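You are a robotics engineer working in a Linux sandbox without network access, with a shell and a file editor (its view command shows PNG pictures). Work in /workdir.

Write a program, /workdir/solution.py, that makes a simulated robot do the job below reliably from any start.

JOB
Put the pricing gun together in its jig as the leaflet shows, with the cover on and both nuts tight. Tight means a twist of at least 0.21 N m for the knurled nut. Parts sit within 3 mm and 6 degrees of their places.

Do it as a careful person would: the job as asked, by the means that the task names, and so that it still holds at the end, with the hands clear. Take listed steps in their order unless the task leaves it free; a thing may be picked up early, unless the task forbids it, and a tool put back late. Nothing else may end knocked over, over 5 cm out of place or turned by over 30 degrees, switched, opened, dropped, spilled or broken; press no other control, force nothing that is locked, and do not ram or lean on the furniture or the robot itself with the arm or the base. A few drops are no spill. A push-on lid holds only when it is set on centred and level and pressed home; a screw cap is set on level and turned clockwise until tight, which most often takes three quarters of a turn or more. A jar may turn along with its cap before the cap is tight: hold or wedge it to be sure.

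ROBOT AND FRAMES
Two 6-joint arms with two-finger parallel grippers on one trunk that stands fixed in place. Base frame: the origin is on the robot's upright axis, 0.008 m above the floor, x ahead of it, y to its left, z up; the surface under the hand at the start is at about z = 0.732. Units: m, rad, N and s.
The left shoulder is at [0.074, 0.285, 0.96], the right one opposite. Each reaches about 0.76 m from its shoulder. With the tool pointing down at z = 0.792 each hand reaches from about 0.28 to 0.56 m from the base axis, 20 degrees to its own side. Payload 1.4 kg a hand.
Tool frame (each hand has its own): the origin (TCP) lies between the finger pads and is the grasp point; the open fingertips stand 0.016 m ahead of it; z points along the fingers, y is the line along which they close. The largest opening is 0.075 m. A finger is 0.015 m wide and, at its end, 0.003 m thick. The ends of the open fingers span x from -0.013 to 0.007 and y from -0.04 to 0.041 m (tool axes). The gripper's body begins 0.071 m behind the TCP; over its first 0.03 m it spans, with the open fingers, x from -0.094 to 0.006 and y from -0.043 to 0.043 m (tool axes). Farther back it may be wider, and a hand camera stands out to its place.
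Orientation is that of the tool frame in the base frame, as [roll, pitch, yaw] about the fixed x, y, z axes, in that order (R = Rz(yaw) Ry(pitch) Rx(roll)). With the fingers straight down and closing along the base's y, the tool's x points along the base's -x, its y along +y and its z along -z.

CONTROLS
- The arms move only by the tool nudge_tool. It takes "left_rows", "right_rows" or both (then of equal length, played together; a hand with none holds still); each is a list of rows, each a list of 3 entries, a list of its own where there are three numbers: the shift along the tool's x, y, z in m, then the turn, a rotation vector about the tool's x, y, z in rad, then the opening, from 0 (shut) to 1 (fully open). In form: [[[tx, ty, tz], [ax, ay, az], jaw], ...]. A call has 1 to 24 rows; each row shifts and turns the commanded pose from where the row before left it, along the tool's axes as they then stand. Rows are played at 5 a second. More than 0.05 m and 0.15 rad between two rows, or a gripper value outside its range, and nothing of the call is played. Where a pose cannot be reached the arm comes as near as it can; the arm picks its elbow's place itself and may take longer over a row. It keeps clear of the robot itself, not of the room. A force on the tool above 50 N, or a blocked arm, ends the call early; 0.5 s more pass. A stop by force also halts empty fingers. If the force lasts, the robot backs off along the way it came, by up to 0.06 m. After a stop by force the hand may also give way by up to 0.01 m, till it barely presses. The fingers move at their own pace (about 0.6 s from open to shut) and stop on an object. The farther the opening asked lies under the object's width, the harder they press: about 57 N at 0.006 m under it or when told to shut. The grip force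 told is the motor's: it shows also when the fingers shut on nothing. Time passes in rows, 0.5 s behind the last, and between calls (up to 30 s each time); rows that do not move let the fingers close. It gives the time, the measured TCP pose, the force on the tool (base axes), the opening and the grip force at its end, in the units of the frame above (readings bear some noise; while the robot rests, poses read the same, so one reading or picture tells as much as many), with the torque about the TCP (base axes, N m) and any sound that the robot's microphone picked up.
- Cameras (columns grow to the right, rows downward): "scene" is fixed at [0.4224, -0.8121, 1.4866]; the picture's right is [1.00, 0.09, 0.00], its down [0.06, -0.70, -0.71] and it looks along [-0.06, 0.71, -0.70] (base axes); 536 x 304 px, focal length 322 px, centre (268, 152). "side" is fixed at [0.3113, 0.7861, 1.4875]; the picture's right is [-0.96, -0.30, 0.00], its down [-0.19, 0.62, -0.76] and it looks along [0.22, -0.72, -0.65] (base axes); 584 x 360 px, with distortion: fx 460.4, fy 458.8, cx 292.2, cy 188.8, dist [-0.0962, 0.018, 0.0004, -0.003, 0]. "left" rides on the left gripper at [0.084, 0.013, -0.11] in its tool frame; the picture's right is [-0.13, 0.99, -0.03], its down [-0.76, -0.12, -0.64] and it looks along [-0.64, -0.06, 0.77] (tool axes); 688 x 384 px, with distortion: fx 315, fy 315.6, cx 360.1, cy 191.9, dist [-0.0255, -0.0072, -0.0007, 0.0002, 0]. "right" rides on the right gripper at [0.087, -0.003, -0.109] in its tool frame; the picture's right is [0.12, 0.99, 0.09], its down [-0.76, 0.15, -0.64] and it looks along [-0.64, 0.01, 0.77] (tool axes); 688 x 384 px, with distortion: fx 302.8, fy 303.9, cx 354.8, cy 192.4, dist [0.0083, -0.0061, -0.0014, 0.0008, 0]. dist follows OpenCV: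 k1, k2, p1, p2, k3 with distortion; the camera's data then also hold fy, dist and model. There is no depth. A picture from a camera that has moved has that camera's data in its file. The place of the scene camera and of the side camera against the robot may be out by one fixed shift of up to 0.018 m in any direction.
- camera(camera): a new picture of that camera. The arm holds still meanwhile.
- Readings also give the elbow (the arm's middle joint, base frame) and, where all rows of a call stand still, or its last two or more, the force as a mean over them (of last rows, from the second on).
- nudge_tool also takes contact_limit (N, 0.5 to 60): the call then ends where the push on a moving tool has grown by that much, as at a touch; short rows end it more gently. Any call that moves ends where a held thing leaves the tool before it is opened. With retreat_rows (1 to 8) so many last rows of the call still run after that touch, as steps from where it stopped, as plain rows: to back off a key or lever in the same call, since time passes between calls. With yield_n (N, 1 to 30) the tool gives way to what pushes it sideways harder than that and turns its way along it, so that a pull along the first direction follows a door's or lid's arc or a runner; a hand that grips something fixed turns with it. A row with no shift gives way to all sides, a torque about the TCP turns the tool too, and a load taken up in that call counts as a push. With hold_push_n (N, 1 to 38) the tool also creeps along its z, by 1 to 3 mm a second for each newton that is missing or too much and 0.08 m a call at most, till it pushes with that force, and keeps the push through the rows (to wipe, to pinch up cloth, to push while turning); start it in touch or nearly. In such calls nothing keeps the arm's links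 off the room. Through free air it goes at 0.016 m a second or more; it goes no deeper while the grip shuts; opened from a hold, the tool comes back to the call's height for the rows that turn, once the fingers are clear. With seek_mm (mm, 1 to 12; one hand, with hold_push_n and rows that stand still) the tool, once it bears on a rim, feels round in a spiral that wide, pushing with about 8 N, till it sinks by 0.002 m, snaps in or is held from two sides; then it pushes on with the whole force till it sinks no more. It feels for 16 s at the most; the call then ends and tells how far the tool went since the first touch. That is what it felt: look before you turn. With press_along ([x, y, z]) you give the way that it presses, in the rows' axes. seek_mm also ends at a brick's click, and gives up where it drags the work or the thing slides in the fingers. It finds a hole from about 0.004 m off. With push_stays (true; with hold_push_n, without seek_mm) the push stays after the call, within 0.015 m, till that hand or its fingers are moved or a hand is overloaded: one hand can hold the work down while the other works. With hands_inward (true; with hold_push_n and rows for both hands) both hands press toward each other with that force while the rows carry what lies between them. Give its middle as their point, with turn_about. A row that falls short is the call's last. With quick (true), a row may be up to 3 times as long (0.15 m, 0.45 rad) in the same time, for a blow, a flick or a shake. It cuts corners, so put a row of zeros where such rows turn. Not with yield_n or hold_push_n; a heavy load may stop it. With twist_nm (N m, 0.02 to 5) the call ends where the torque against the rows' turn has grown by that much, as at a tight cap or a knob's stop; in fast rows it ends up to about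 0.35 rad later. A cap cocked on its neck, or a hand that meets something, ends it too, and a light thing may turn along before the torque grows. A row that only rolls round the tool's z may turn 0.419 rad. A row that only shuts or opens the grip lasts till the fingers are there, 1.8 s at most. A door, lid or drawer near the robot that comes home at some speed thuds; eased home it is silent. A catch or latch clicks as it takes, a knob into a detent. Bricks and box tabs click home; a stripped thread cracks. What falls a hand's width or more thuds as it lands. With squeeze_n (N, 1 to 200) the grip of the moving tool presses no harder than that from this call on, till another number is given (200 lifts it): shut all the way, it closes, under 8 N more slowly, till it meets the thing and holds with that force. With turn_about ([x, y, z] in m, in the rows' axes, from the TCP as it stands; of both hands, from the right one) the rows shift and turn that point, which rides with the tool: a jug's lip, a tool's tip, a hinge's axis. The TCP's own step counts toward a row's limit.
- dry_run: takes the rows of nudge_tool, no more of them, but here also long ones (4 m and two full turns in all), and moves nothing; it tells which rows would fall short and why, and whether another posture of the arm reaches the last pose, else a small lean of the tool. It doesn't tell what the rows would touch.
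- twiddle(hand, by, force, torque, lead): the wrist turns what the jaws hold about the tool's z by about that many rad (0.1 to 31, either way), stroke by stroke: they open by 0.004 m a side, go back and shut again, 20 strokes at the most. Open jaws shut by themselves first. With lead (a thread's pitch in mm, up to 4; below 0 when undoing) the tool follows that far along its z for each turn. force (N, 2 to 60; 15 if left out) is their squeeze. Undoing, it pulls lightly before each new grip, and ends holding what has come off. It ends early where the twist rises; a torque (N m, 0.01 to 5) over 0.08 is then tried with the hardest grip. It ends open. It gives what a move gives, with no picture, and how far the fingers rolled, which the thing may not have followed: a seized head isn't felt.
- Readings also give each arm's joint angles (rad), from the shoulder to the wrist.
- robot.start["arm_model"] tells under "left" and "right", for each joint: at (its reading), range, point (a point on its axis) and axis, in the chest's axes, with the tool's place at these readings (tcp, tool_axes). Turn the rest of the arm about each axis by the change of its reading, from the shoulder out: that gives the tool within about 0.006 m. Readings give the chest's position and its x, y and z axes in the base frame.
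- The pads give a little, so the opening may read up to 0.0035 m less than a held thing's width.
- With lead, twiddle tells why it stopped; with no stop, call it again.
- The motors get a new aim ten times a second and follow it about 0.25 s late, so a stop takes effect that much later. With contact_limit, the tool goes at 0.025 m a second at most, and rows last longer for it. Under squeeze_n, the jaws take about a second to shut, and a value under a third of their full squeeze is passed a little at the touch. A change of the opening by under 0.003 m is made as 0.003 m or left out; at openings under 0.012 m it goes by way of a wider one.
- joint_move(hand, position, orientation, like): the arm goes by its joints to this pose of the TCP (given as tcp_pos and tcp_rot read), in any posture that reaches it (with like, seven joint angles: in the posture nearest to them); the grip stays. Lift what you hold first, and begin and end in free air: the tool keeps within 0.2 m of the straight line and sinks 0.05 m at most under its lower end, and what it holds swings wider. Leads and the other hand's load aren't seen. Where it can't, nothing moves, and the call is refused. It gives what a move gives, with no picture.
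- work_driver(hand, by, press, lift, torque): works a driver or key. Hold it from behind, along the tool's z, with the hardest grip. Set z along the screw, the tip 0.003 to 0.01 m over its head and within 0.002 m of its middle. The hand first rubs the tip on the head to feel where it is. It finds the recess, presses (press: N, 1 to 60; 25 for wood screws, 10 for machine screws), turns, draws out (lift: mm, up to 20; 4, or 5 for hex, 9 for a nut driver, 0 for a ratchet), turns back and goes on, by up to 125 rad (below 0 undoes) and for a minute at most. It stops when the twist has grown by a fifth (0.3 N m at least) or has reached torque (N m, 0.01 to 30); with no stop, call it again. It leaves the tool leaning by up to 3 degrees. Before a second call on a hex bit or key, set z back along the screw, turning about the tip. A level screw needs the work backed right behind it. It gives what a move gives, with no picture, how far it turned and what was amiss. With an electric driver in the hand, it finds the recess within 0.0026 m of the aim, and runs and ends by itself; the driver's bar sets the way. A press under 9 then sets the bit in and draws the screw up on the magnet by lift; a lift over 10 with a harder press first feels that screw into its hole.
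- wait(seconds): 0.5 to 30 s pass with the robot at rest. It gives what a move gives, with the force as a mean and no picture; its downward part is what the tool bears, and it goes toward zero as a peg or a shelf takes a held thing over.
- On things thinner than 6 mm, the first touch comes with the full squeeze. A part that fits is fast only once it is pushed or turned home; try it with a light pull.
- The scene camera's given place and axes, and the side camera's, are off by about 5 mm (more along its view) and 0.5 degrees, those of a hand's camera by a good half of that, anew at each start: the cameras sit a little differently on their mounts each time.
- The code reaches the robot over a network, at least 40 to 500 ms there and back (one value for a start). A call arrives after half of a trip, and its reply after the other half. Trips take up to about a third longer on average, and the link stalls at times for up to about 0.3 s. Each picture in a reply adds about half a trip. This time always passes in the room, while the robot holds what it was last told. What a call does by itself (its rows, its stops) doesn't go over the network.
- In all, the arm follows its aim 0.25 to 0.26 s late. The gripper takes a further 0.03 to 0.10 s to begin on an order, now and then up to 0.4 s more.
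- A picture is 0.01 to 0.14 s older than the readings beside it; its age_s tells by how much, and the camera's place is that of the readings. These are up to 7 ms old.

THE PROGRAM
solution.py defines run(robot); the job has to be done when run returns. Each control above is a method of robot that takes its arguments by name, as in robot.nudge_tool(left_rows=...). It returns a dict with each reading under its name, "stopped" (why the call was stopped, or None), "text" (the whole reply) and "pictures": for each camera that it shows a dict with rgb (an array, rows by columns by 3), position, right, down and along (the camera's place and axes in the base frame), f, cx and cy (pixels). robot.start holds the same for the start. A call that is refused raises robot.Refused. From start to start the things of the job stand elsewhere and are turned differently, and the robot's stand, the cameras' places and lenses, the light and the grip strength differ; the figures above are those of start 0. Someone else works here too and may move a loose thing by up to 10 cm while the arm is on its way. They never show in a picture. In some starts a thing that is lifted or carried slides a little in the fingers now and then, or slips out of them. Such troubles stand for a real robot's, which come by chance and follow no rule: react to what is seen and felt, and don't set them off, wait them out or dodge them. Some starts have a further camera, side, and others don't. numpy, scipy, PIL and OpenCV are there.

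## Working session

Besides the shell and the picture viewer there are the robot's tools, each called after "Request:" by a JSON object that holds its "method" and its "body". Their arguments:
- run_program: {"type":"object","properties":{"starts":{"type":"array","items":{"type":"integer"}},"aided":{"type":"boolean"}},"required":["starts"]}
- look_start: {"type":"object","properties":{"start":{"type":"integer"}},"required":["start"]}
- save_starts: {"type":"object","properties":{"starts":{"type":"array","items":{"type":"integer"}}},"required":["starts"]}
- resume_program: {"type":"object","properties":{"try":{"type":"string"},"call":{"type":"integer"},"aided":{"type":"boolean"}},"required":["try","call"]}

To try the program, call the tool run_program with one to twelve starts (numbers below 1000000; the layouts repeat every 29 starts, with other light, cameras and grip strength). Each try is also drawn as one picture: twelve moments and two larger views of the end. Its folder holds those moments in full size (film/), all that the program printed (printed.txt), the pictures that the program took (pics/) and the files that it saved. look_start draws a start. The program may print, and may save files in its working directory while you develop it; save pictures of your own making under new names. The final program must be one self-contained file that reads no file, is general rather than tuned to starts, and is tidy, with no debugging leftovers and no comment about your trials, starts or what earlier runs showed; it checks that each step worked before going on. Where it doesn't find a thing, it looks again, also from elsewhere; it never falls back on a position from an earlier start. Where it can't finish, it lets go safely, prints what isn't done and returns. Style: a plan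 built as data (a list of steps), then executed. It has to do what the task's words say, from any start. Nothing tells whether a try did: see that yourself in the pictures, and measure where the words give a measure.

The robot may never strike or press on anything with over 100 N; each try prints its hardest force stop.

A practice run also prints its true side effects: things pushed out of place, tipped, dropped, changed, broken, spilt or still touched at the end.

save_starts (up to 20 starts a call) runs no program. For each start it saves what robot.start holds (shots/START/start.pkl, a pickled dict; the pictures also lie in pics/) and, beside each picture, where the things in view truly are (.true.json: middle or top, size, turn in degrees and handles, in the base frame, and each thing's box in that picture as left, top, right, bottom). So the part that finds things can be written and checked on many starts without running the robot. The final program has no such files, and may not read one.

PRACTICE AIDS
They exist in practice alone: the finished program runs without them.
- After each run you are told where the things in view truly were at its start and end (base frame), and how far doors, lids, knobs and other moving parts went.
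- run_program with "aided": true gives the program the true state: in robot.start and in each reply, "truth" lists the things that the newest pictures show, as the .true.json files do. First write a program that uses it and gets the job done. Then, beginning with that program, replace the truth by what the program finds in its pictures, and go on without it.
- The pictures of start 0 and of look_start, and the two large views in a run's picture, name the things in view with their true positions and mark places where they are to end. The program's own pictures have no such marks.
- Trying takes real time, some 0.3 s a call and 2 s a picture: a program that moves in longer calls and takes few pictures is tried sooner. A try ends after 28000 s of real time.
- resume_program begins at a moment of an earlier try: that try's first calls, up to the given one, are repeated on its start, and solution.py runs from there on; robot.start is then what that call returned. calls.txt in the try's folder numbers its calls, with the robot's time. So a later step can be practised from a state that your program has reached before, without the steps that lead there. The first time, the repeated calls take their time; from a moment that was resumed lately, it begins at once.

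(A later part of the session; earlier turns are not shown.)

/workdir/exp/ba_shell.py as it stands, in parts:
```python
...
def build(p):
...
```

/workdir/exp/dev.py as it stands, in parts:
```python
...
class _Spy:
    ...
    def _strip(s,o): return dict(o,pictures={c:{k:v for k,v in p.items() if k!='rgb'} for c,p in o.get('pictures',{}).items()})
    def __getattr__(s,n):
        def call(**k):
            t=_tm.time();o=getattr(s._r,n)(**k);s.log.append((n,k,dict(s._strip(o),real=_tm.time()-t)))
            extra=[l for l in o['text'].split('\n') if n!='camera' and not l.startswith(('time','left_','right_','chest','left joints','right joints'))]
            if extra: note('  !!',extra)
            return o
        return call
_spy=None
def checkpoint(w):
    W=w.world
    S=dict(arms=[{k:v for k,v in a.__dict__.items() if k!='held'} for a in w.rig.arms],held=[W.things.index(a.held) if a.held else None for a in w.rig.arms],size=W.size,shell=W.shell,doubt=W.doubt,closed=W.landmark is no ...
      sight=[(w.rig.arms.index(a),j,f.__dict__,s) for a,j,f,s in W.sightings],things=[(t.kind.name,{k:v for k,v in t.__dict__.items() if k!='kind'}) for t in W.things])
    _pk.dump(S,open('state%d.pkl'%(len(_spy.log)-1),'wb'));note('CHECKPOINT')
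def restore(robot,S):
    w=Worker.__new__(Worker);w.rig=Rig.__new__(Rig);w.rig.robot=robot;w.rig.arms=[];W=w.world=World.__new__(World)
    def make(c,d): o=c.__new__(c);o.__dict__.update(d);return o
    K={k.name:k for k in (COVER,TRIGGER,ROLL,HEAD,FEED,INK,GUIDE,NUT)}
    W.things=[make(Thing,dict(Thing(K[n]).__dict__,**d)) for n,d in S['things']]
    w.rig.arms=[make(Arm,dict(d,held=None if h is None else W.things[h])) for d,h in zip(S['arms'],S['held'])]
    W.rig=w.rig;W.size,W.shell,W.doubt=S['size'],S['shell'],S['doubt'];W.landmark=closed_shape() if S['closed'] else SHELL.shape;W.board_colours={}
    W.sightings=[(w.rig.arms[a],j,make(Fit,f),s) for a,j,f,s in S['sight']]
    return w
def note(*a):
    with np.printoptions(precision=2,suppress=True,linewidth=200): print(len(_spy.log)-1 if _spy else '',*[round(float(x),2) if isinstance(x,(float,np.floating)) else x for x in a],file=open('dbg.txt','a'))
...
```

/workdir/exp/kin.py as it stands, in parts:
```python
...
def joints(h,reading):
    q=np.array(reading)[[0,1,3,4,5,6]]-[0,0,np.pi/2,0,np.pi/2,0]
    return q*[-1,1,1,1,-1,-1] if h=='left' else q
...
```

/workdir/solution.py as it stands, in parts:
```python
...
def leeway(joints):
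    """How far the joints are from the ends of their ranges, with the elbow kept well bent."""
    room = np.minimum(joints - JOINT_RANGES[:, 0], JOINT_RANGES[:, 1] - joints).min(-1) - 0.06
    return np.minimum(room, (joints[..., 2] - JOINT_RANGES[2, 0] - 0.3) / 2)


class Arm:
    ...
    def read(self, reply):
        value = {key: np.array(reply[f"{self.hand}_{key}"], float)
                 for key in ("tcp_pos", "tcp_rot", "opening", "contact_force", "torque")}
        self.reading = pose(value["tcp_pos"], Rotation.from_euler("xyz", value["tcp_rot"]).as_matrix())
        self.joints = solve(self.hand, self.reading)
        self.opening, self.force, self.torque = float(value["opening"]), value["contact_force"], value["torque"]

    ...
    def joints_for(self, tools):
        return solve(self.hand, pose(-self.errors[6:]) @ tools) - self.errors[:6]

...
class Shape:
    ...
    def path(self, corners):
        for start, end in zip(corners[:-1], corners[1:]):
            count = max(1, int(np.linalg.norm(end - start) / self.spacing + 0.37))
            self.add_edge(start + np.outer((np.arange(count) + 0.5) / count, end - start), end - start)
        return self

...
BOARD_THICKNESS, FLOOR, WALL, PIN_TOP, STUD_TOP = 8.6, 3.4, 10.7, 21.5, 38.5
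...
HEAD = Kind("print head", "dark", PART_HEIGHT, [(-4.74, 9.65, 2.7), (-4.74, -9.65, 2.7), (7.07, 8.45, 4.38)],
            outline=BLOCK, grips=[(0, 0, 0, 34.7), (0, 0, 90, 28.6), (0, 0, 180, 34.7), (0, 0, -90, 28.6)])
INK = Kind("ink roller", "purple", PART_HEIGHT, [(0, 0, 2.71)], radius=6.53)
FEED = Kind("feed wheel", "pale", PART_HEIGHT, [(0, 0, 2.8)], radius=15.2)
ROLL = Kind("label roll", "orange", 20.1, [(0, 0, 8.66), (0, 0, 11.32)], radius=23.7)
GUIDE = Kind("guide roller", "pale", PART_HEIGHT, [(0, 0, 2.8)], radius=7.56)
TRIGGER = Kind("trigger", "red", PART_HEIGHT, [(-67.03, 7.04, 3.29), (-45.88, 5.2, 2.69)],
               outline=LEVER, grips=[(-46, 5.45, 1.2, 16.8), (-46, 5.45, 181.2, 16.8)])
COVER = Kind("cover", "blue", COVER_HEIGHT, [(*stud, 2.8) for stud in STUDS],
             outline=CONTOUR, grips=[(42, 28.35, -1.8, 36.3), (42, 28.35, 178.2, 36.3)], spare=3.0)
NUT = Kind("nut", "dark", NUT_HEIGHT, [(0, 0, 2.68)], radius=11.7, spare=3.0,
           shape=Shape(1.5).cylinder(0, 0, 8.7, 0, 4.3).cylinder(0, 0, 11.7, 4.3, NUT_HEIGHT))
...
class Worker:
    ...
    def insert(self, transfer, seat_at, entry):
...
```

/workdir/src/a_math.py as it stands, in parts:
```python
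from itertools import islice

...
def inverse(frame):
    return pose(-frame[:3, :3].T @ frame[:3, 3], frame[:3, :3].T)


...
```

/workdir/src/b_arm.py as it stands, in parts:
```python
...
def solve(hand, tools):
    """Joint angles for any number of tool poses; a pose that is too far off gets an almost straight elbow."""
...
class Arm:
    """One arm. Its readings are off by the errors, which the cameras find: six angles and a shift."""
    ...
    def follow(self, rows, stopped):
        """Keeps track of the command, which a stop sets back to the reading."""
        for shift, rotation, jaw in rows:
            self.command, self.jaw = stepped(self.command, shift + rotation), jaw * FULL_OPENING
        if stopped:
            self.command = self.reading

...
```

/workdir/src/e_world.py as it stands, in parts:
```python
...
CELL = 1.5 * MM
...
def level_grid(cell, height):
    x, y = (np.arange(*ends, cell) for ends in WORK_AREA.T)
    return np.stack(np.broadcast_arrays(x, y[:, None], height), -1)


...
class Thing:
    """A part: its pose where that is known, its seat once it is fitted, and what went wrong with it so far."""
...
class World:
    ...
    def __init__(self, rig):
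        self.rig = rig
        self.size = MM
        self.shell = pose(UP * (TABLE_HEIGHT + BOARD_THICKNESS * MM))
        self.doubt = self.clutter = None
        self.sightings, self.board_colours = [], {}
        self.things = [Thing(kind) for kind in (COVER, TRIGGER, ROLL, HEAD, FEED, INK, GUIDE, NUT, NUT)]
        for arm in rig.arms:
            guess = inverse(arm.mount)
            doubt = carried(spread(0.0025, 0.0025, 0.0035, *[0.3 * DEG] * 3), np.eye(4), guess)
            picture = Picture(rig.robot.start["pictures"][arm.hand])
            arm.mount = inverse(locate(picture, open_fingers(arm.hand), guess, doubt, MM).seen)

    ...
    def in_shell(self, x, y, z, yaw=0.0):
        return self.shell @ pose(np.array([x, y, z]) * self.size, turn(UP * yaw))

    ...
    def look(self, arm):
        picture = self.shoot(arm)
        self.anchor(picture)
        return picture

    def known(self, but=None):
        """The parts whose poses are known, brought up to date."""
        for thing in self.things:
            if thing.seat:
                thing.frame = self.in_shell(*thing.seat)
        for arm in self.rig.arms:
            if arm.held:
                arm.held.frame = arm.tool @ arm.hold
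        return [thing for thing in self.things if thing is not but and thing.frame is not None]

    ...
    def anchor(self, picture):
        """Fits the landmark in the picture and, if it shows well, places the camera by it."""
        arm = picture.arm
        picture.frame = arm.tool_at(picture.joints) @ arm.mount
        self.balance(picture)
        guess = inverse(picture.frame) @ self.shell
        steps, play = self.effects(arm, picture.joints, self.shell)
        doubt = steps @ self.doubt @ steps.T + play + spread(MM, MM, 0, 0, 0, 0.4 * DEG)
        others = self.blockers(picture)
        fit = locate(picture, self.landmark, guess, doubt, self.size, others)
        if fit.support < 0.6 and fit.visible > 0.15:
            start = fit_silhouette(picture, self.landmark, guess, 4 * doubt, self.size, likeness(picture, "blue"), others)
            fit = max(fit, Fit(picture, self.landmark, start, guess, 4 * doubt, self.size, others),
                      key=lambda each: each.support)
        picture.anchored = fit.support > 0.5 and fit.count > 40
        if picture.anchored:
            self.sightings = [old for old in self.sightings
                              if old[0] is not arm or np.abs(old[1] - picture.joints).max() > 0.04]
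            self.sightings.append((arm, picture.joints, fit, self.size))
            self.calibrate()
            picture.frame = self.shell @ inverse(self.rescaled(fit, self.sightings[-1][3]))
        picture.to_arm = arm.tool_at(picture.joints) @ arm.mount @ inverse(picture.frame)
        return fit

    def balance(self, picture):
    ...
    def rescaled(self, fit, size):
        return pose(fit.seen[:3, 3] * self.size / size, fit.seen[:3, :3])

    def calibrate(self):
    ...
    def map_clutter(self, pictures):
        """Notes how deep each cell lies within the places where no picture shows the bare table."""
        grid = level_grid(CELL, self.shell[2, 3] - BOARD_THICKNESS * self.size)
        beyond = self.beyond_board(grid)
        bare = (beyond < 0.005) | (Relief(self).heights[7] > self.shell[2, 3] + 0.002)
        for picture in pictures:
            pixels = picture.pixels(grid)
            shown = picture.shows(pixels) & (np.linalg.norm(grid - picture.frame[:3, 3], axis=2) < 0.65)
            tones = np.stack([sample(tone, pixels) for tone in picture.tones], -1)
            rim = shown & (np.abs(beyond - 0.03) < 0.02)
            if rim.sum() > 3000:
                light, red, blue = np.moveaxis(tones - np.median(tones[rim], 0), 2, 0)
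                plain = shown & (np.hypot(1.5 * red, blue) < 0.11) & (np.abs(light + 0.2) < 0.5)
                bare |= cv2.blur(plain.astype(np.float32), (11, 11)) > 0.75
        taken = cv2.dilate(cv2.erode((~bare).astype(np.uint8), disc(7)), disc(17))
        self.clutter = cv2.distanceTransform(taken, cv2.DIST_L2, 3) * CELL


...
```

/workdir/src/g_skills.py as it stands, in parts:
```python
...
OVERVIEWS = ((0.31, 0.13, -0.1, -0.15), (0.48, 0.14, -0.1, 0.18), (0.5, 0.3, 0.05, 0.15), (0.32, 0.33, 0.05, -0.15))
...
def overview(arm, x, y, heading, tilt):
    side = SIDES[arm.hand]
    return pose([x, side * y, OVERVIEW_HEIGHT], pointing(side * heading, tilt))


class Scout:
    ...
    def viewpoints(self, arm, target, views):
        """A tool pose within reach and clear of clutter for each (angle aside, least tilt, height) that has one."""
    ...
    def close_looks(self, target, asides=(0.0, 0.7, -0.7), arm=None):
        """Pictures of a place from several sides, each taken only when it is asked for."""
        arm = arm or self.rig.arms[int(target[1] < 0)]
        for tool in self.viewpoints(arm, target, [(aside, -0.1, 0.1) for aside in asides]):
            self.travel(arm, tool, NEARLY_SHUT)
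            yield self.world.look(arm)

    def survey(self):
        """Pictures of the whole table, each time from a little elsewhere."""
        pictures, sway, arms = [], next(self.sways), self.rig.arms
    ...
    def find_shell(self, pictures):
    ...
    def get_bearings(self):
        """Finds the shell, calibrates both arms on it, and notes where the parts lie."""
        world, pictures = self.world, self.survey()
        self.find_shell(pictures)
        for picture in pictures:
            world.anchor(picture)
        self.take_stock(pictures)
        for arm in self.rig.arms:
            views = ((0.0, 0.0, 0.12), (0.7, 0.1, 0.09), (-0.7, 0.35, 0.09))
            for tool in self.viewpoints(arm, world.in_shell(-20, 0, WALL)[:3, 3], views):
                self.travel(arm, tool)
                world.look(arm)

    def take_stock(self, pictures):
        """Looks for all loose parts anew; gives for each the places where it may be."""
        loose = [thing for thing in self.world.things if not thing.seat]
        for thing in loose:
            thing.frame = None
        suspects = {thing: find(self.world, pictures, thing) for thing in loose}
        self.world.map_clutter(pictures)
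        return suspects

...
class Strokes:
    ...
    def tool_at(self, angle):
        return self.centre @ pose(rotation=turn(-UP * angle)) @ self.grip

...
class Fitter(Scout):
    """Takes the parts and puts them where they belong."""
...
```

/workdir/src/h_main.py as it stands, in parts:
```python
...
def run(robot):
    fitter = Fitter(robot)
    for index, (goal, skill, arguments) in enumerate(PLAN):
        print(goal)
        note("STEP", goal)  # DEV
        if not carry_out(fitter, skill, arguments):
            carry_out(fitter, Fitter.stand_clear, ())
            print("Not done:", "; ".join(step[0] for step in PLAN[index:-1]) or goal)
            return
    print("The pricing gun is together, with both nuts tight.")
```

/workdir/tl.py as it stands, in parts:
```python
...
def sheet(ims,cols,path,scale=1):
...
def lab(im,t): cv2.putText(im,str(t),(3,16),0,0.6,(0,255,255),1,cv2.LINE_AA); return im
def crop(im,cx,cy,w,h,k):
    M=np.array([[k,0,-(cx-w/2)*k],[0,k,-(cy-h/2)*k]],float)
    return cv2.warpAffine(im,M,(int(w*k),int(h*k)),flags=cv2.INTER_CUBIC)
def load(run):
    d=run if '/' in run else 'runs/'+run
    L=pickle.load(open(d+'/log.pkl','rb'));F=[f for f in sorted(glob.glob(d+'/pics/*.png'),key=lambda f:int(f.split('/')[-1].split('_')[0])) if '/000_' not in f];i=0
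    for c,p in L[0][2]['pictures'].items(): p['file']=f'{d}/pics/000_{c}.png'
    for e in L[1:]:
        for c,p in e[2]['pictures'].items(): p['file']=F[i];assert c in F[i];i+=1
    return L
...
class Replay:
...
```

```bash
cd /workdir && export OMP_NUM_THREADS=1 OPENBLAS_NUM_THREADS=1 && python - <<'EOF'
p='src/a_math.py';s=open(p).read()
s=s.replace("import islice","import cycle, islice");open(p,'w').write(s)
p='src/e_world.py';s=open(p).read()
s=s.replace("        self.doubt = self.clutter = None\n","        self.doubt, self.clutter = None, np.zeros(level_grid(CELL, 0).shape[:2], np.float32)\n")
s=s.replace('''            self.calibrate()
            picture.frame = self.shell @ inverse(self.rescaled(fit, self.sightings[-1][3]))
        picture.to_arm = arm.tool_at(picture.joints) @ arm.mount @ inverse(picture.frame)
        return fit
''','''            picture.sighting = fit, self.size
            self.calibrate()
        picture.fit = fit  # DEV
        self.place(picture)

    def place(self, picture):
        """Sets the camera's pose, and the way from what it shows to the poses that its arm has to be given."""
        by_arm = picture.arm.tool_at(picture.joints) @ picture.arm.mount
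        picture.frame = self.shell @ inverse(self.rescaled(*picture.sighting)) if picture.anchored else by_arm
        picture.to_arm = by_arm @ inverse(picture.frame)
''')
open(p,'w').write(s)
p='src/g_skills.py';s=open(p).read()
s=s.replace('''        self.take_stock(pictures)
        for arm in self.rig.arms:
            views''','''        for arm in self.rig.arms:
            views''')
s=s.replace('''                world.look(arm)

    def take_stock''','''                world.look(arm)
        self.take_stock(pictures)

    def take_stock''')
s=s.replace('''        loose = [thing for thing in self.world.things if not thing.seat]
''','''        for picture in pictures:
            self.world.place(picture)
        loose = [thing for thing in self.world.things if not thing.seat]
''')
open(p,'w').write(s)
p='exp/dev.py';s=open(p).read()
a=s.index('def checkpoint');b=s.index('def note')
s=s[:a]+'''def checkpoint(w):
    W=w.world;A=w.rig.arms
    S=dict(arms=[{k:v for k,v in a.__dict__.items() if k not in('held','transfer')} for a in A],size=W.size,shell=W.shell,doubt=W.doubt,clutter=W.clutter.astype(np.float16),
      sight=[(A.index(a),j,f.__dict__,s) for a,j,f,s in W.sightings],things=[{k:v for k,v in t.__dict__.items() if k!='kind'} for t in W.things])
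    import zlib;open('state%d.pkl'%(len(_spy.log)-1),'wb').write(zlib.compress(_pk.dumps(S)))
def restore(robot,S):
    import zlib;S=_pk.loads(zlib.decompress(S))
    def make(c,d): o=c.__new__(c);o.__dict__.update(d);return o
    rig=make(Rig,dict(robot=robot,arms=[make(Arm,dict(d,held=None,transfer=None)) for d in S['arms']]))
    W=make(World,dict(rig=rig,size=S['size'],shell=S['shell'],doubt=S['doubt'],clutter=S['clutter'].astype(np.float32),board_colours={}))
    W.things=[make(Thing,dict(Thing(k).__dict__,**d)) for k,d in zip((COVER,TRIGGER,ROLL,HEAD,FEED,INK,GUIDE,NUT,NUT),S['things'])]
    W.sightings=[(rig.arms[a],j,make(Fit,f),s) for a,j,f,s in S['sight']]
    return make(Fitter,dict(rig=rig,world=W,sways=cycle((0.0,0.35,-0.35))))
'''+s[b:]
open(p,'w').write(s)
p='src/h_main.py';s=open(p).read()
s=s.replace('''        note("STEP", goal)  # DEV
''','''        note("STEP", goal, _spy.now()); checkpoint(fitter)  # DEV
''');open(p,'w').write(s)
p='exp/dev.py';s=open(p).read()
s=s.replace("    def __getattr__(s,n):","    def now(s): return [e[2]['time'] for e in s.log if 'time' in e[2]][-1]\n    def __getattr__(s,n):",1);open(p,'w').write(s)
EOF
cat > build.sh <<'EOF'
#!/bin/sh
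# build.sh dev [extra files] | build.sh final
cd /workdir
if [ "$1" = dev ]; then shift; cat src/*.py "$@" exp/dev.py > solution.py; else cat src/*.py | grep -v '# DEV$' > solution.py; fi
python -m py_compile solution.py && (python -m pyflakes solution.py 2>/dev/null; wc -l solution.py)
EOF
chmod +x build.sh; ./build.sh dev
cat > /tmp/t.py <<'EOF'
import sys; sys.path.insert(0,'.')
from lib import *
r=Replay('013_start9');f=Fitter(r);P=f.survey();f.find_shell(P)
for p in P: f.world.anchor(p)
f.take_stock(P)
W=f.world
for a in f.rig.arms: print([t[:3,3] for t in f.viewpoints(a,W.in_shell(-20,0,WALL)[:3,3],((0.0, 0.0, 0.12), (0.7, 0.1, 0.09), (-0.7, 0.35, 0.09)))])
print([(x,y,len(list(f.viewpoints(f.rig.arms[int(y<0)],np.array([x,y,.745]),[(0,-.1,.1)])))) for y in (-0.38, -0.12, 0.12, 0.38) for x in (0.36, 0.5, 0.64)])
for sw in (0,.35,-.35): print([round(float(leeway(a.joints_for(overview(a,x,y,h+sw,t)))),2) for a in f.rig.arms for x,y,h,t in OVERVIEWS])
EOF
python /tmp/t.py
```

```text
1780 solution.py
find cover [0.91, 0.0] (array([296.656, 191.18 , 743.28 ]), -93, 0)
find trigger [1.0, 0.0] (array([393.45 , 314.574, 743.503]), -44, 1)
find label roll [0.8, 0.07, 0.03] (array([ 520.293, -197.886,  745.111]), 0, 0)
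find print head [0.93, 0.86, 0.28] (array([473.247, 371.247, 743.756]), 166, 0)
find feed wheel [0.72, 0.26, 0.22] (array([ 440.071, -216.196,  743.663]), 0, 0)
find ink roller [1.0, 0.0] (array([ 522.933, -112.426,  743.971]), 0, 0)
find guide roller [0.88, 0.0] (array([ 332.365, -225.859,  743.666]), 0, 0)
find nut [0.84, 0.82, 0.32] (array([ 278.808, -225.56 ,  743.699]), 0, 0)
find nut [0.82, 0.66, 0.32] (array([ 413.055, -149.609,  744.391]), 0, 0)
[array([0.417, 0.085, 0.864]), array([0.428, 0.071, 0.834]), array([0.414, 0.119, 0.834])]
[array([0.407, 0.065, 0.864]), array([0.429, 0.065, 0.834]), array([0.407, 0.092, 0.834])]
[(0.36, -0.38, 1), (0.5, -0.38, 1), (0.64, -0.38, 1), (0.36, -0.12, 1), (0.5, -0.12, 1), (0.64, -0.12, 1), (0.36, 0.12, 1), (0.5, 0.12, 1), (0.64, 0.12, 1), (0.36, 0.38, 1), (0.5, 0.38, 1), (0.64, 0.38, 1)]
[0.17, 0.24, 0.22, 0.2, 0.18, 0.25, 0.24, 0.22]
[0.21, 0.21, 0.22, 0.21, 0.22, 0.23, 0.23, 0.22]
[0.15, 0.24, 0.22, 0.22, 0.16, 0.26, 0.23, 0.23]
```

Request:
{"method": "run_program", "body": {"starts": [32,60], "aided": true}}

```text
start 32: the program ran to its end; ended at 870 s after 432 calls; force stops 0; side effects: none; picture: runs/015_start32/film.png
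truly, at the start (base frame, m): price label roll middle [0.514, -0.22, 0.751], turned 119.0 degrees; guide roller middle [0.314, -0.392, 0.742], turned 133.0 degrees; feed wheel middle [0.456, -0.259, 0.751], turned 163.0 degrees; ink roller middle [0.451, -0.325, 0.751], turned -54.0 degrees; print head middle [0.515, 0.139, 0.751], turned 94.0 degrees; trigger lever middle [0.461, 0.251, 0.751], turned -11.0 degrees; pricing gun cover middle [0.327, 0.108, 0.749], turned 72.0 degrees; knurled nut middle [0.477, -0.389, 0.738], turned 34.0 degrees; knurled nut middle [0.39, -0.421, 0.738], turned 150.0 degrees; pen pot middle [0.254, -0.483, 0.78], turned 67.0 degrees; pricing gun parts board middle [0.395, -0.036, 0.74], turned -89.0 degrees; pricing gun shell middle [0.457, -0.037, 0.759], turned -89.0 degrees; pricing gun leaflet middle [0.695, 0.303, 0.861], turned -86.0 degrees
truly, at the end (base frame, m): price label roll middle [0.514, -0.22, 0.751], turned 119.0 degrees; guide roller middle [0.314, -0.392, 0.742], turned 133.0 degrees; feed wheel middle [0.456, -0.259, 0.751], turned 163.0 degrees; ink roller middle [0.447, -0.323, 0.746], turned 101.0 degrees; print head middle [0.457, 0.055, 0.755], turned -89.0 degrees; trigger lever middle [0.461, 0.251, 0.751], turned -11.0 degrees; pricing gun cover middle [0.329, 0.109, 0.749], turned 71.0 degrees; knurled nut middle [0.477, -0.389, 0.738], turned 34.0 degrees; knurled nut middle [0.39, -0.421, 0.738], turned 150.0 degrees; pen pot middle [0.254, -0.483, 0.78], turned 67.0 degrees; pricing gun parts board middle [0.395, -0.036, 0.74], turned -89.0 degrees; pricing gun leaflet middle [0.695, 0.303, 0.861], turned -86.0 degrees; pricing gun shell middle [0.457, -0.037, 0.759], turned -89.0 degrees
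find the jig and the parts
lay the nuts ready
fit the print head
fit the ink roller
  the ink roller does not go home
  the ink roller is not where it was
  the ink roller is nowhere to be seen
  the ink roller is nowhere to be seen
  the ink roller is nowhere to be seen
  the ink roller is nowhere to be seen
  the ink roller is nowhere to be seen
  the ink roller is nowhere to be seen
  the ink roller is nowhere to be seen
Not done: fit the ink roller; fit the feed wheel; fit the label roll; fit the guide roller; fit the trigger; put the cover on; screw on the nut at the head; screw on the nut at the handle

start 60: the program ran to its end; ended at 787 s after 594 calls; force stops 0; side effects: none; picture: runs/015_start60/film.png
truly, at the start (base frame, m): price label roll middle [0.542, -0.17, 0.752], turned -172.0 degrees; guide roller middle [0.683, -0.111, 0.743], turned 166.0 degrees; feed wheel middle [0.402, -0.123, 0.752], turned 19.0 degrees; ink roller middle [0.377, -0.01, 0.752], turned 96.0 degrees; print head middle [0.496, 0.428, 0.752], turned -69.0 degrees; trigger lever middle [0.533, 0.335, 0.752], turned -174.0 degrees; pricing gun cover middle [0.378, 0.267, 0.75], turned 72.0 degrees; knurled nut middle [0.461, -0.253, 0.74], turned 53.0 degrees; knurled nut middle [0.687, 0.029, 0.74], turned 75.0 degrees; pricing gun parts board middle [0.468, 0.125, 0.741], turned -83.0 degrees; pricing gun shell middle [0.527, 0.13, 0.76], turned -83.0 degrees; pen pot middle [0.606, -0.344, 0.782], turned -94.0 degrees
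truly, at the end (base frame, m): price label roll middle [0.558, 0.15, 0.755], turned -85.0 degrees; guide roller middle [0.554, 0.196, 0.755], turned -124.0 degrees; feed wheel middle [0.486, 0.187, 0.755], turned 89.0 degrees; ink roller middle [0.478, 0.226, 0.755], turned 143.0 degrees; print head middle [0.52, 0.217, 0.755], turned -83.0 degrees; trigger lever middle [0.512, 0.096, 0.755], turned -81.0 degrees; pricing gun cover middle [0.528, 0.128, 0.761], turned -84.0 degrees; knurled nut middle [0.526, 0.18, 0.777], turned -80.0 degrees; knurled nut middle [0.564, 0.039, 0.777], turned -154.0 degrees; pricing gun parts board middle [0.469, 0.123, 0.741], turned -83.0 degrees; spray bottle middle [0.312, 0.647, 0.868], turned -48.0 degrees; pricing gun shell middle [0.529, 0.129, 0.76], turned -84.0 degrees; pen pot middle [0.606, -0.344, 0.782], turned -94.0 degrees
find the jig and the parts
lay the nuts ready
fit the print head
  the fingers did not close on the print head
fit the ink roller
fit the feed wheel
fit the label roll
fit the guide roller
fit the trigger
put the cover on
screw on the nut at the head
screw on the nut at the handle
  the nut does not go on
take the hands clear
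The pricing gun is together, with both nuts tight.
```

```bash
cd /workdir && grep -h "real s" runs/015*/dbg.txt; awk '/STEP fit the ink/,/not where/' runs/015_start32/dbg.txt | cut -c1-130; grep STEP runs/015_start60/dbg.txt
```

```text
432 real s 800.41 cpu 165.13
594 real s 1507.21 cpu 47.08
61 STEP fit the ink roller 134.0
61 plan ink roller right 15.03 2.62 False
64  sight ink roller 0.92 [ 2.41 -0.34 -2.82 -0.04 -0.14 -0.  ] True
66  sight ink roller 0.74 [ 0.05  0.43  0.18  0.01 -0.03 -0.  ] True
67  at grip [-1.19 -0.34 -0.44] [1.2 0.7 2. ]
68  shut 12.2 13.4
69   hold 0.61 0.34 [-0.52  0.04  0.24  0.02 -0.25 -0.01]
69   slid? 0.46 0.42 [ 4.93 -0.01  2.16 -0.05 -1.42  0.01]
71   hold 0.54 0.35 [-1.08  0.56  0.2   0.06  0.4  -0.07]
71   slid? 0.41 0.38 [-12.55  -0.45   7.14   0.03  29.26   0.08]
71  hover [  4.32  -0.5  -32.59] [-0.12 -0.42  0.03] True
73   hold 0.41 0.33 [-0.67 -0.57  0.29 -0.02  0.33  0.06]
73   slid? 0.56 0.37 [-12.99  -0.13   6.78   0.23  34.96   0.  ]
73   SLID
73  hover [-10.79  -9.06  -0.72] [ -0.67 -34.87  -0.08] True
75   hold 0.17 0.35 [-0.61  0.01  0.5  -0.   -0.14 -0.01]
75   slid? 0.83 0.35 [  5.32  -0.11 -10.62  -0.13   0.14   0.23]
75   SLID
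75  hover [ 9.13 12.53  1.16] [ 0.33 -0.59 -0.41] True
77   hold 0.69 0.34 [ 0.5  -0.14 -0.56 -0.03  0.07  0.03]
77   slid? 0.75 0.24 [ 1.53 -0.02 -1.98 -0.   -0.12  0.  ]
77  hover [-1.52 -0.99 -5.24] [-0.06  0.39  0.08] True
79   hold 0.79 0.34 [-0.13  0.01  0.   -0.01  0.25  0.01]
79  TRY ink roller [0. 0.] miss [-2.12 -3.25  5.15] lag [5.36 1.6  7.06] [0.5 1.3 2.7]
81   hold 0.71 0.4 [ 2.81  0.39 -3.36  0.07 -0.11 -0.03]
81   slid? 0.82 0.38 [ 3.8   0.13 -4.82  0.06  0.62 -0.06]
81   over ink roller 1.0 9.0 [-0.   -0.01  6.71 -0.    0.01  0.  ] True
81  home 7.86 lag [ 7.98  4.98 12.18] [-2.1 -3.2  1.7]
84   hold 0.69 0.34 [-0.1  -0.07 -0.06  0.01  0.26 -0.01]
84   slid? 0.72 0.34 [-7.29 -0.14  8.28  0.04  0.91 -0.06]
84   over ink roller 1.0 9.0 [-0.   -0.    4.85 -0.    0.01  0.  ] True
84  home 6.2 lag [ 7.94  7.51 16.26] [1.3 0.7 2.3]
87   hold 0.72 0.34 [-0.08 -0.07 -0.04 -0.02  0.22  0.01]
87   slid? 0.68 0.3 [-10.    -0.13  11.62   0.02   0.88  -0.03]
87   over ink roller 0.89 8.0 [-0.   -0.01  4.78 -0.    0.01  0.  ] True
87  home 6.24 lag [ 9.4   8.45 21.73] [-0.7 -0.2  7.5]
87 TROUBLE the ink roller does not go home
89   hold 0.73 0.35 [ 0.27 -0.12 -0.16  0.01 -0.04  0.16]
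89   slid? 0.86 0.34 [ 1.65 -0.08 -2.1  -0.18  0.63  0.21]
89   SLID
91   hold 0.86 0.33 [-0.32  0.08  0.25  0.    0.11  0.01]
93 plan ink roller right -5.01 3.98 False
95  sight ink roller 0.17 [-5.63  2.48 -1.58  0.2   0.07  0.  ] True
95 find ink roller [0.17, 0.09, 0.04] (array([ 454.26, -309.12,  740.81]), 0, 0)
95 TROUBLE the ink roller is not where it was
0 STEP find the jig and the parts 0.0
26 STEP lay the nuts ready 35.5
56 STEP fit the print head 94.4
86 STEP fit the ink roller 127.6
103 STEP fit the feed wheel 146.4
124 STEP fit the label roll 169.7
158 STEP fit the guide roller 215.3
196 STEP fit the trigger 264.8
231 STEP put the cover on 307.3
255 STEP screw on the nut at the head 346.4
346 STEP screw on the nut at the handle 491.9
593 STEP take the hands clear 782.6
```

View /workdir/runs/015_start60/film.png

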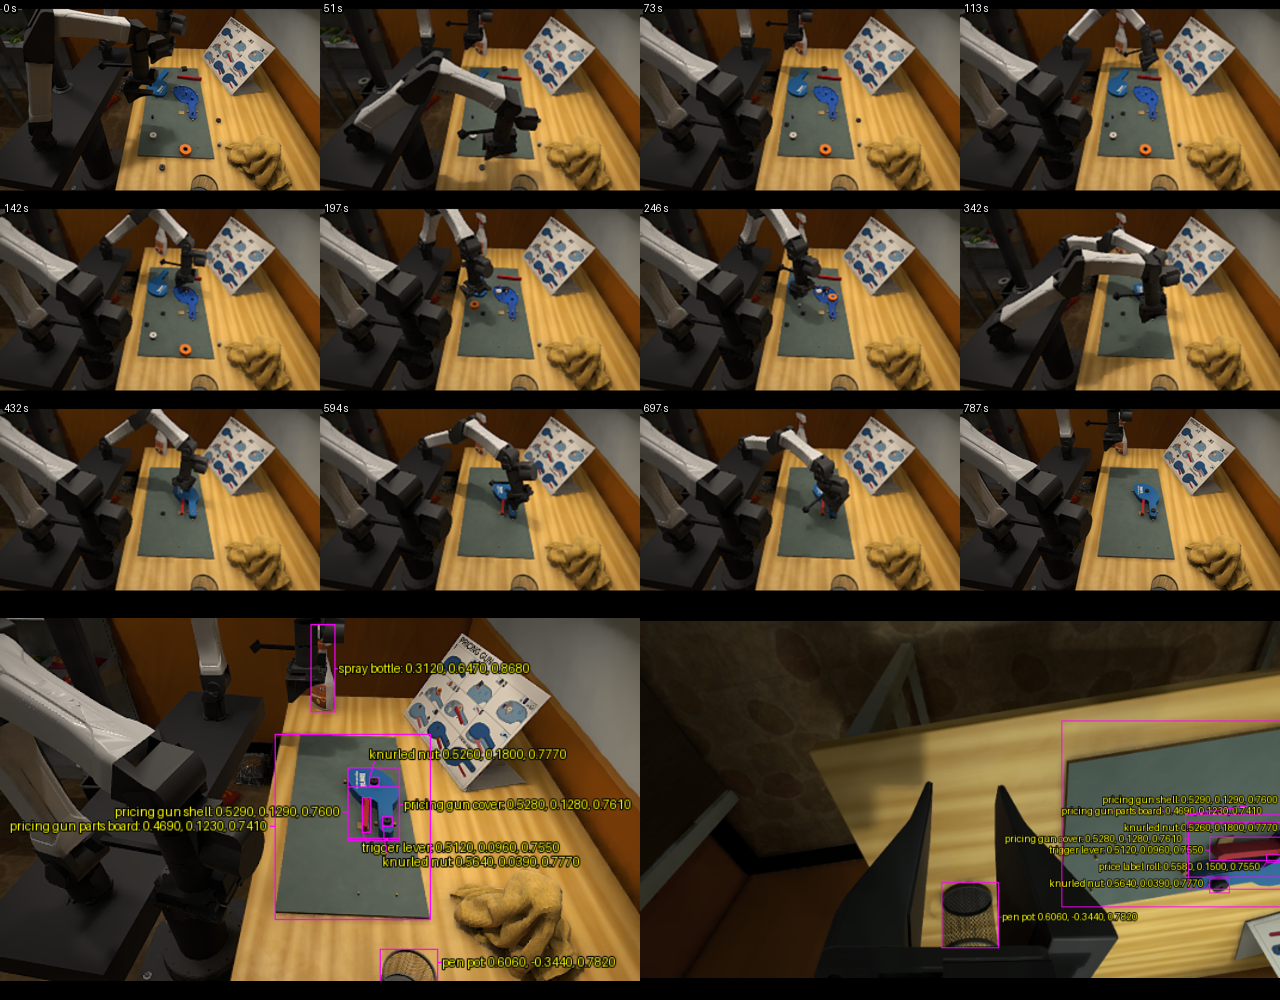

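```bash
cd /workdir && cat >> tl.py <<'EOF'
def zoom(run,ks,cols=4,c=(350,215),w=150,h=130,k=2.4,path='v/a.png',gamma=1):
    L=load(run);sheet([lab(crop((255*(cv2.imread(p['file'])/255)**gamma).astype(np.uint8),*c,w,h,k),i) for i in ks for p in L[i][2]['pictures'].values()],cols,path)
EOF
python -c "
from tl import *
zoom('015_start32',[66,69,71,73,75,77,79,91],c=(335,215),gamma=.7)"
```

```text
(no output)
```

View /workdir/v/a.png

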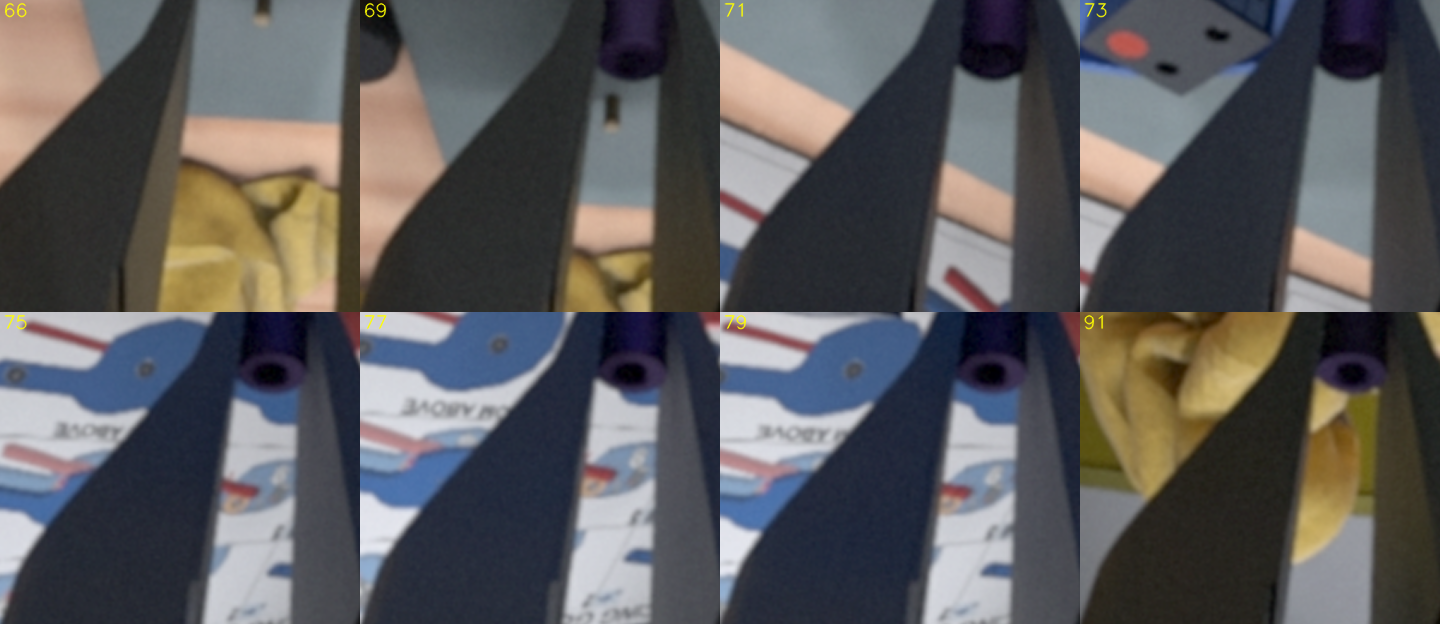

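```bash
cd /workdir && awk '/STEP fit the print/,/TROUBLE/' runs/015_start60/dbg.txt | cut -c1-120; grep -cE "SLID" runs/015_start60/dbg.txt; grep -B2 SLID runs/015_start60/dbg.txt | cut -c1-100 | head -20;  awk '/STEP screw on the nut at the handle/,/strokes/' runs/015_start60/dbg.txt | grep -E "plan|TRY|WIG|over" | grep -v hover | cut -c1-120
```

```text
56 STEP fit the print head 94.4
56 plan print head left 4.99 0.5 False
58  sight print head 0.85 [ 0.97 -0.41  1.9  -0.2   0.09 -0.5 ] True
60  sight print head 0.96 [-0.84 -0.06 -0.04 -0.19  0.02 -0.12] True
65  shut 43.8 27.85
66 TROUBLE the fingers did not close on the print head
4
167   hold 0.55 0.54 [-2.81  0.48  1.28  0.01  0.36  0.01]
167   slid? 0.85 0.53 [-5.05  0.48  1.81  0.01  5.85 -0.02]
167   SLID
--
207   hold 0.67 0.57 [-0.59 -0.09  0.52 -0.41 -1.47  0.45]
207   slid? 0.84 0.57 [-2.49 -0.48  3.05 -2.09 -2.32  0.78]
207   SLID
--
355   hold 0.61 0.57 [-0.73 -0.04  0.06 -0.02  1.7   0.  ]
355   slid? 0.75 0.59 [ 0.65  0.18 -2.29  0.04  3.67  0.01]
355   SLID
--
441   hold 0.59 0.57 [-0.47 -0.1   0.06  0.02  1.02 -0.01]
441   slid? 0.74 0.58 [ 0.67  0.1  -2.3   0.1   3.49 -0.04]
441   SLID
346 plan nut left 20.0 3.6 False
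363  TRY nut [0. 0.] miss [-1.18  1.41 -0.94] lag [ 2.18 -2.56  8.78] [ 3.4 -1.5  3.5]
365  WIG nut [0. 0.] miss [-1.64  1.63 -0.85] lag [ 4.24 -3.35  8.85] [ 4.3 -1.7  2.6]
375  TRY nut [0. 0.] miss [ 0.19  1.65 -0.65] lag [ 1.72 -8.37 13.04] [ 2.7 -2.3  5.3]
377  WIG nut [0. 0.] miss [-2.73  1.7  -0.85] lag [ 4.72 -9.79 13.66] [ 4.8 -2.7  5. ]
387  TRY nut [1.5 0. ] miss [-1.62  5.02 -0.85] lag [ 2.01 -5.67 14.56] [ 1.3 -0.7  5.7]
389  WIG nut [1.5 0. ] miss [-2.17  5.34 -0.89] lag [ 3.39 -8.67 15.36] [ 8.3 -4.9  4.2]
399  TRY nut [-1.5  0. ] miss [-1.29  1.49 -0.83] lag [ 1.75 -3.7   9.38] [ 8.3 -4.4  0.7]
401  WIG nut [-1.5  0. ] miss [-1.39  1.44 -0.81] lag [ 4.52 -5.02  9.05] [ 5.7 -2.3  3. ]
411  TRY nut [0.  1.5] miss [-3.17 -1.1  -0.97] lag [ 3.57 -5.19 13.98] [ 5.1 -3.6  5.6]
413  WIG nut [0.  1.5] miss [-3.41 -0.85 -0.93] lag [ 6.31 -5.56 14.03] [ 5.9 -2.8  3.7]
423  TRY nut [ 0.  -1.5] miss [-1.64  3.51 -0.72] lag [ 1.34 -7.38 12.09] [-7.8  3.2  4.4]
425  WIG nut [ 0.  -1.5] miss [-2.08  3.32 -0.76] lag [ 3.81 -8.92 13.06] [ 5.3 -3.5  3.3]
432 plan nut left 20.0 6.11 False
447  TRY nut [0. 0.] miss [-1.8   0.22 -0.62] lag [ 0.33 -5.87 12.71] [ 2.7 -1.7  3.9]
449  WIG nut [0. 0.] miss [-2.96  0.39 -0.57] lag [ 3.14 -6.38 12.92] [11.5 -5.1  2.9]
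459  TRY nut [0. 0.] miss [-2.11  1.9  -0.56] lag [ 2.94 -1.84 12.42] [-9.8  5.   2.4]
461  WIG nut [0. 0.] miss [-2.23  1.84 -0.49] lag [ 4.79 -4.73 12.97] [ 4.8 -2.2  4.2]
471  TRY nut [1.5 0. ] miss [-4.29  1.31 -0.55] lag [ 0.86 -5.93 11.06] [-11.6   5.2   2.7]
473  WIG nut [1.5 0. ] miss [-5.26  1.23 -0.4 ] lag [ 4.57 -6.99 11.65] [ 4.8 -2.3  3.2]
479  TRY nut [-1.5  0. ] miss [-0.64  2.54 -0.36] lag [ 2.32 -2.    9.52] [ 3.7 -0.9  5.4]
481  WIG nut [-1.5  0. ] miss [-0.68  2.75 -0.47] lag [ 4.53 -4.19 10.16] [ 4.3 -3.3  2.8]
489  TRY nut [0.  1.5] miss [ 0.37 -1.63  0.66] lag [-0.95 -2.9  10.81] [-1.4 -0.6  2.1]
491  WIG nut [0.  1.5] miss [ 0.72 -1.    3.49] lag [-1.47 -2.96  8.96] [ 4.7 -3.4  2.6]
491   over nut 0.6 41.57 [-0.28  0.18 -0.12  0.12 -0.26 -0.  ] True
493   over nut 0.78 94.05 [-0.39  0.39 -0.16 -0.02 -0.14  0.  ] True
```

```bash
cd /workdir && export OMP_NUM_THREADS=1 && awk '$1>=352 && $1<=400' runs/015_start60/dbg.txt | grep -E "hover|TRY|WIG|!!" | cut -c1-120; cat > /tmp/t.py <<'EOF'
import sys; sys.path.insert(0,'.')
from lib import *
def track(run,a,b,hand):
    L=load(run);r=Replay(run);arm=Arm(hand,r.start);prev=None
    for k,e in enumerate(L):
        if e[0]!='nudge_tool': continue
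        rows=e[1].get(hand+'_rows');arm.read(e[2])
        if rows: arm.follow(rows,bool(e[2].get('stopped')) or 'out of reach' in e[2]['text'])
        q=solve(hand,arm.command)
        if a<=k<=b and rows: print(k,len(rows),'q',arm.joints.round(2),'dcmd',((q-prev[0])*1e3).round().astype(int),'dq',((arm.joints-prev[1])*1e3).round().astype(int),'ahead',((q-arm.joints)*1e3).round().astype(int),'z%.1f'%((arm.reading-arm.command)[2,3]*1e3))
        prev=q,arm.joints
track(sys.argv[1],int(sys.argv[2]),int(sys.argv[3]),sys.argv[4])
EOF
cp /tmp/t.py exp/track.py; python exp/track.py 015_start60 354 388 left;python exp/track.py 015_start60 57 65 left; python -c "
from tl import *
zoom('015_start60',[165,167,205,207,353,355,361,363,375,387,489,491],c=(345,160),w=130,h=110,k=2.6,gamma=.7)"
```

```text
355  hover [  5.19   2.82 -25.94] [ 0.11 -2.67 -0.05] True
357  hover [ 1.64 -0.22  4.24] [-0.11 -0.61  0.05] True
359  hover [-0.42 -2.39  0.87] [ 0.31 -0.22 -0.13] True
361  hover [-2.32  0.22 -0.7 ] [ 0.12  0.47 -0.05] True
363  TRY nut [0. 0.] miss [-1.18  1.41 -0.94] lag [ 2.18 -2.56  8.78] [ 3.4 -1.5  3.5]
365  WIG nut [0. 0.] miss [-1.64  1.63 -0.85] lag [ 4.24 -3.35  8.85] [ 4.3 -1.7  2.6]
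367  hover [ 5.02 -1.68  2.16] [ 0.27 -0.62 -0.11] True
369  hover [-3.41  2.52 -9.17] [ 0.1   0.94 -0.04] True
371  hover [0.04 2.22 0.51] [-0.13 -0.16  0.06] True
373  hover [0.68 1.79 4.05] [-0.41 -0.04  0.18] True
375  TRY nut [0. 0.] miss [ 0.19  1.65 -0.65] lag [ 1.72 -8.37 13.04] [ 2.7 -2.3  5.3]
377  WIG nut [0. 0.] miss [-2.73  1.7  -0.85] lag [ 4.72 -9.79 13.66] [ 4.8 -2.7  5. ]
379  hover [ 8.06 -3.6   4.44] [-0.13 -1.61  0.05] True
381  hover [-4.32 -0.6  -6.02] [ 0.43  0.95 -0.18] True
383  hover [-0.23 -2.09 -1.74] [ 0.43 -0.16 -0.18] True
385  hover [4.1  1.99 3.96] [-0.22 -0.82  0.09] True
387  TRY nut [1.5 0. ] miss [-1.62  5.02 -0.85] lag [ 2.01 -5.67 14.56] [ 1.3 -0.7  5.7]
389  WIG nut [1.5 0. ] miss [-2.17  5.34 -0.89] lag [ 3.39 -8.67 15.36] [ 8.3 -4.9  4.2]
391  hover [4.11 1.22 2.38] [-0.33 -1.14  0.14] True
393  hover [-1.42 -0.63  0.15] [ 0.49  0.13 -0.21] True
395  hover [-0.35 -1.87  0.75] [ 0.35 -0.08 -0.15] True
397  hover [-0.38  0.56 -1.92] [-0.3   0.3   0.13] True
399  TRY nut [-1.5  0. ] miss [-1.29  1.49 -0.83] lag [ 1.75 -3.7   9.38] [ 8.3 -4.4  0.7]
354 12 q [-0.48  1.14 -0.91  0.95 -0.   -0.11] dcmd [  169   383 -1025   638   -73  -182] dq [  169   379 -1008   628   -72  -177] ahead [10  4 -2  1  4  5] z1.7
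356 3 q [-0.48  1.11 -0.72  0.76 -0.   -0.1 ] dcmd [   8  -49  202 -206    1    9] dq [   8  -30  184 -190    1    3] ahead [ 11 -15  16 -15   5  10] z-4.0
358 1 q [-0.47  1.11 -0.72  0.75 -0.01 -0.1 ] dcmd [  0 -10   5  -5  -9   1] dq [ 1 -9  5 -3 -9  3] ahead [ 10 -16  16 -17   5   8] z-4.9
360 1 q [-0.48  1.1  -0.72  0.75 -0.   -0.1 ] dcmd [-10  -3   3  -4   4 -11] dq [-3 -2 -4 -7  5 -5] ahead [  3 -17  22 -14   4   3] z-3.1
362 5 q [-0.48  1.1  -0.69  0.72 -0.01 -0.11] dcmd [ -3  21  28 -33   3  -7] dq [ -4  -2  30 -31  -2  -4] ahead [  5   6  20 -16   9   0] z8.8
364 10 q [-0.48  1.09 -0.68  0.7  -0.01 -0.11] dcmd [  1 -10  20 -10   1   1] dq [  1  -6  14 -14  -4  -3] ahead [  6   3  26 -12  13   4] z8.9
366 1 q [-0.48  1.09 -0.68  0.74 -0.01 -0.11] dcmd [  0 -18 -28  47   0   0] dq [-1 -6 -5 39  1  0] ahead [  6 -10   3  -4  13   4] z-4.7
368 1 q [-0.48  1.1  -0.73  0.76 -0.01 -0.11] dcmd [  3  22 -46  20   5   1] dq [  1   8 -51  18   2   1] ahead [ 8  5  9 -2 15  4] z5.1
370 1 q [-0.48  1.11 -0.73  0.76 -0.   -0.11] dcmd [  2   6  22 -16   4   1] dq [ 1 16  3 -1  7 -1] ahead [  9  -5  28 -17  13   6] z4.7
372 1 q [-0.48  1.11 -0.7   0.73  0.   -0.11] dcmd [  3 -11  19 -11  -6   4] dq [  0  -7  25 -22   2   2] ahead [12 -9 22 -6  5  8] z1.6
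374 4 q [-0.48  1.1  -0.69  0.72  0.   -0.11] dcmd [  1  17  18 -28 -13   4] dq [  3  -2  11 -14  -1   3] ahead [  9  10  29 -20  -7   9] z13.3
376 10 q [-0.47  1.11 -0.7   0.72  0.   -0.1 ] dcmd [ 3 -3  6 -3  1  3] dq [ 3  4 -8 -5  0  3] ahead [ 10   3  43 -19  -6   9] z14.0
378 1 q [-0.47  1.1  -0.7   0.76  0.   -0.1 ] dcmd [  0 -24 -36  60   0   0] dq [ 0 -7  2 47  1  2] ahead [  9 -14   5  -6  -7   7] z-6.3
380 2 q [-0.47  1.1  -0.73  0.75 -0.01 -0.1 ] dcmd [ -4  19 -46  -6  -5   1] dq [ -1   2 -35 -13 -13   0] ahead [ 6  3 -6  1  0  8] z-0.5
382 2 q [-0.48  1.11 -0.73  0.76 -0.01 -0.11] dcmd [ -7   7  23   5  11 -11] dq [-5  7  2 12  0 -5] ahead [ 4  2 15 -6 11  2] z5.6
384 1 q [-0.48  1.12 -0.73  0.76 -0.   -0.11] dcmd [ -5   2   5 -11   7  -9] dq [-5  9  4 -2 10 -8] ahead [  3  -4  16 -15   8   0] z1.9
386 4 q [-0.48  1.12 -0.72  0.73 -0.   -0.11] dcmd [  5  16  24 -46  -9   9] dq [  1   1   6 -30  -3   1] ahead [  7  11  35 -31   1   9] z14.7
388 10 q [-0.48  1.11 -0.7   0.71  0.   -0.11] dcmd [  7 -13  26 -13   3   7] dq [  5 -11  20 -18   8   5] ahead [  9   9  40 -26  -4  11] z15.6
57 14 q [ 0.31  0.88 -0.42  0.98  0.03 -0.1 ] dcmd [  939   514 -1078  1255   -77  -148] dq [  942   498 -1069  1244   -71  -141] ahead [ -2  11 -13  10  -2  -5] z1.6
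59 4 q [ 0.31  0.93 -0.34  0.87  0.02 -0.09] dcmd [   9   45  100 -126   -9   16] dq [   8   47   87 -112   -4    5] ahead [ 0  8  0 -4 -6  5] z3.5
61 2 q [ 0.31  0.97 -0.31  0.81  0.02 -0.09] dcmd [  0  36  27 -63  -1   7] dq [  0  33  29 -60  -6   7] ahead [ 0 10 -1 -7 -1  5] z4.3
62 1 q [ 0.31  0.97 -0.32  0.8   0.02 -0.09] dcmd [  1   3 -16   2   9  -1] dq [ -2   7 -11  -6   2  -1] ahead [ 3  6 -7  0  6  4] z1.1
63 1 q [ 0.32  0.97 -0.3   0.8   0.02 -0.08] dcmd [  3 -12  11  12   3   1] dq [ 5 -5 16  3  6  3] ahead [  1  -2 -12   9   3   2] z-3.3
64 1 q [ 0.31  0.96 -0.31  0.81  0.02 -0.09] dcmd [ -7   1 -15   2  -9  -7] dq [-5 -4 -7  4 -7 -1] ahead [ -1   4 -19   8   1  -4] z-2.5
65 1 q [ 0.31  0.96 -0.33  0.8   0.02 -0.09] dcmd [  7   5  -7 -13   6  -1] dq [  4   0 -17  -3   2  -2] ahead [ 2  9 -9 -2  5 -3] z1.7
```

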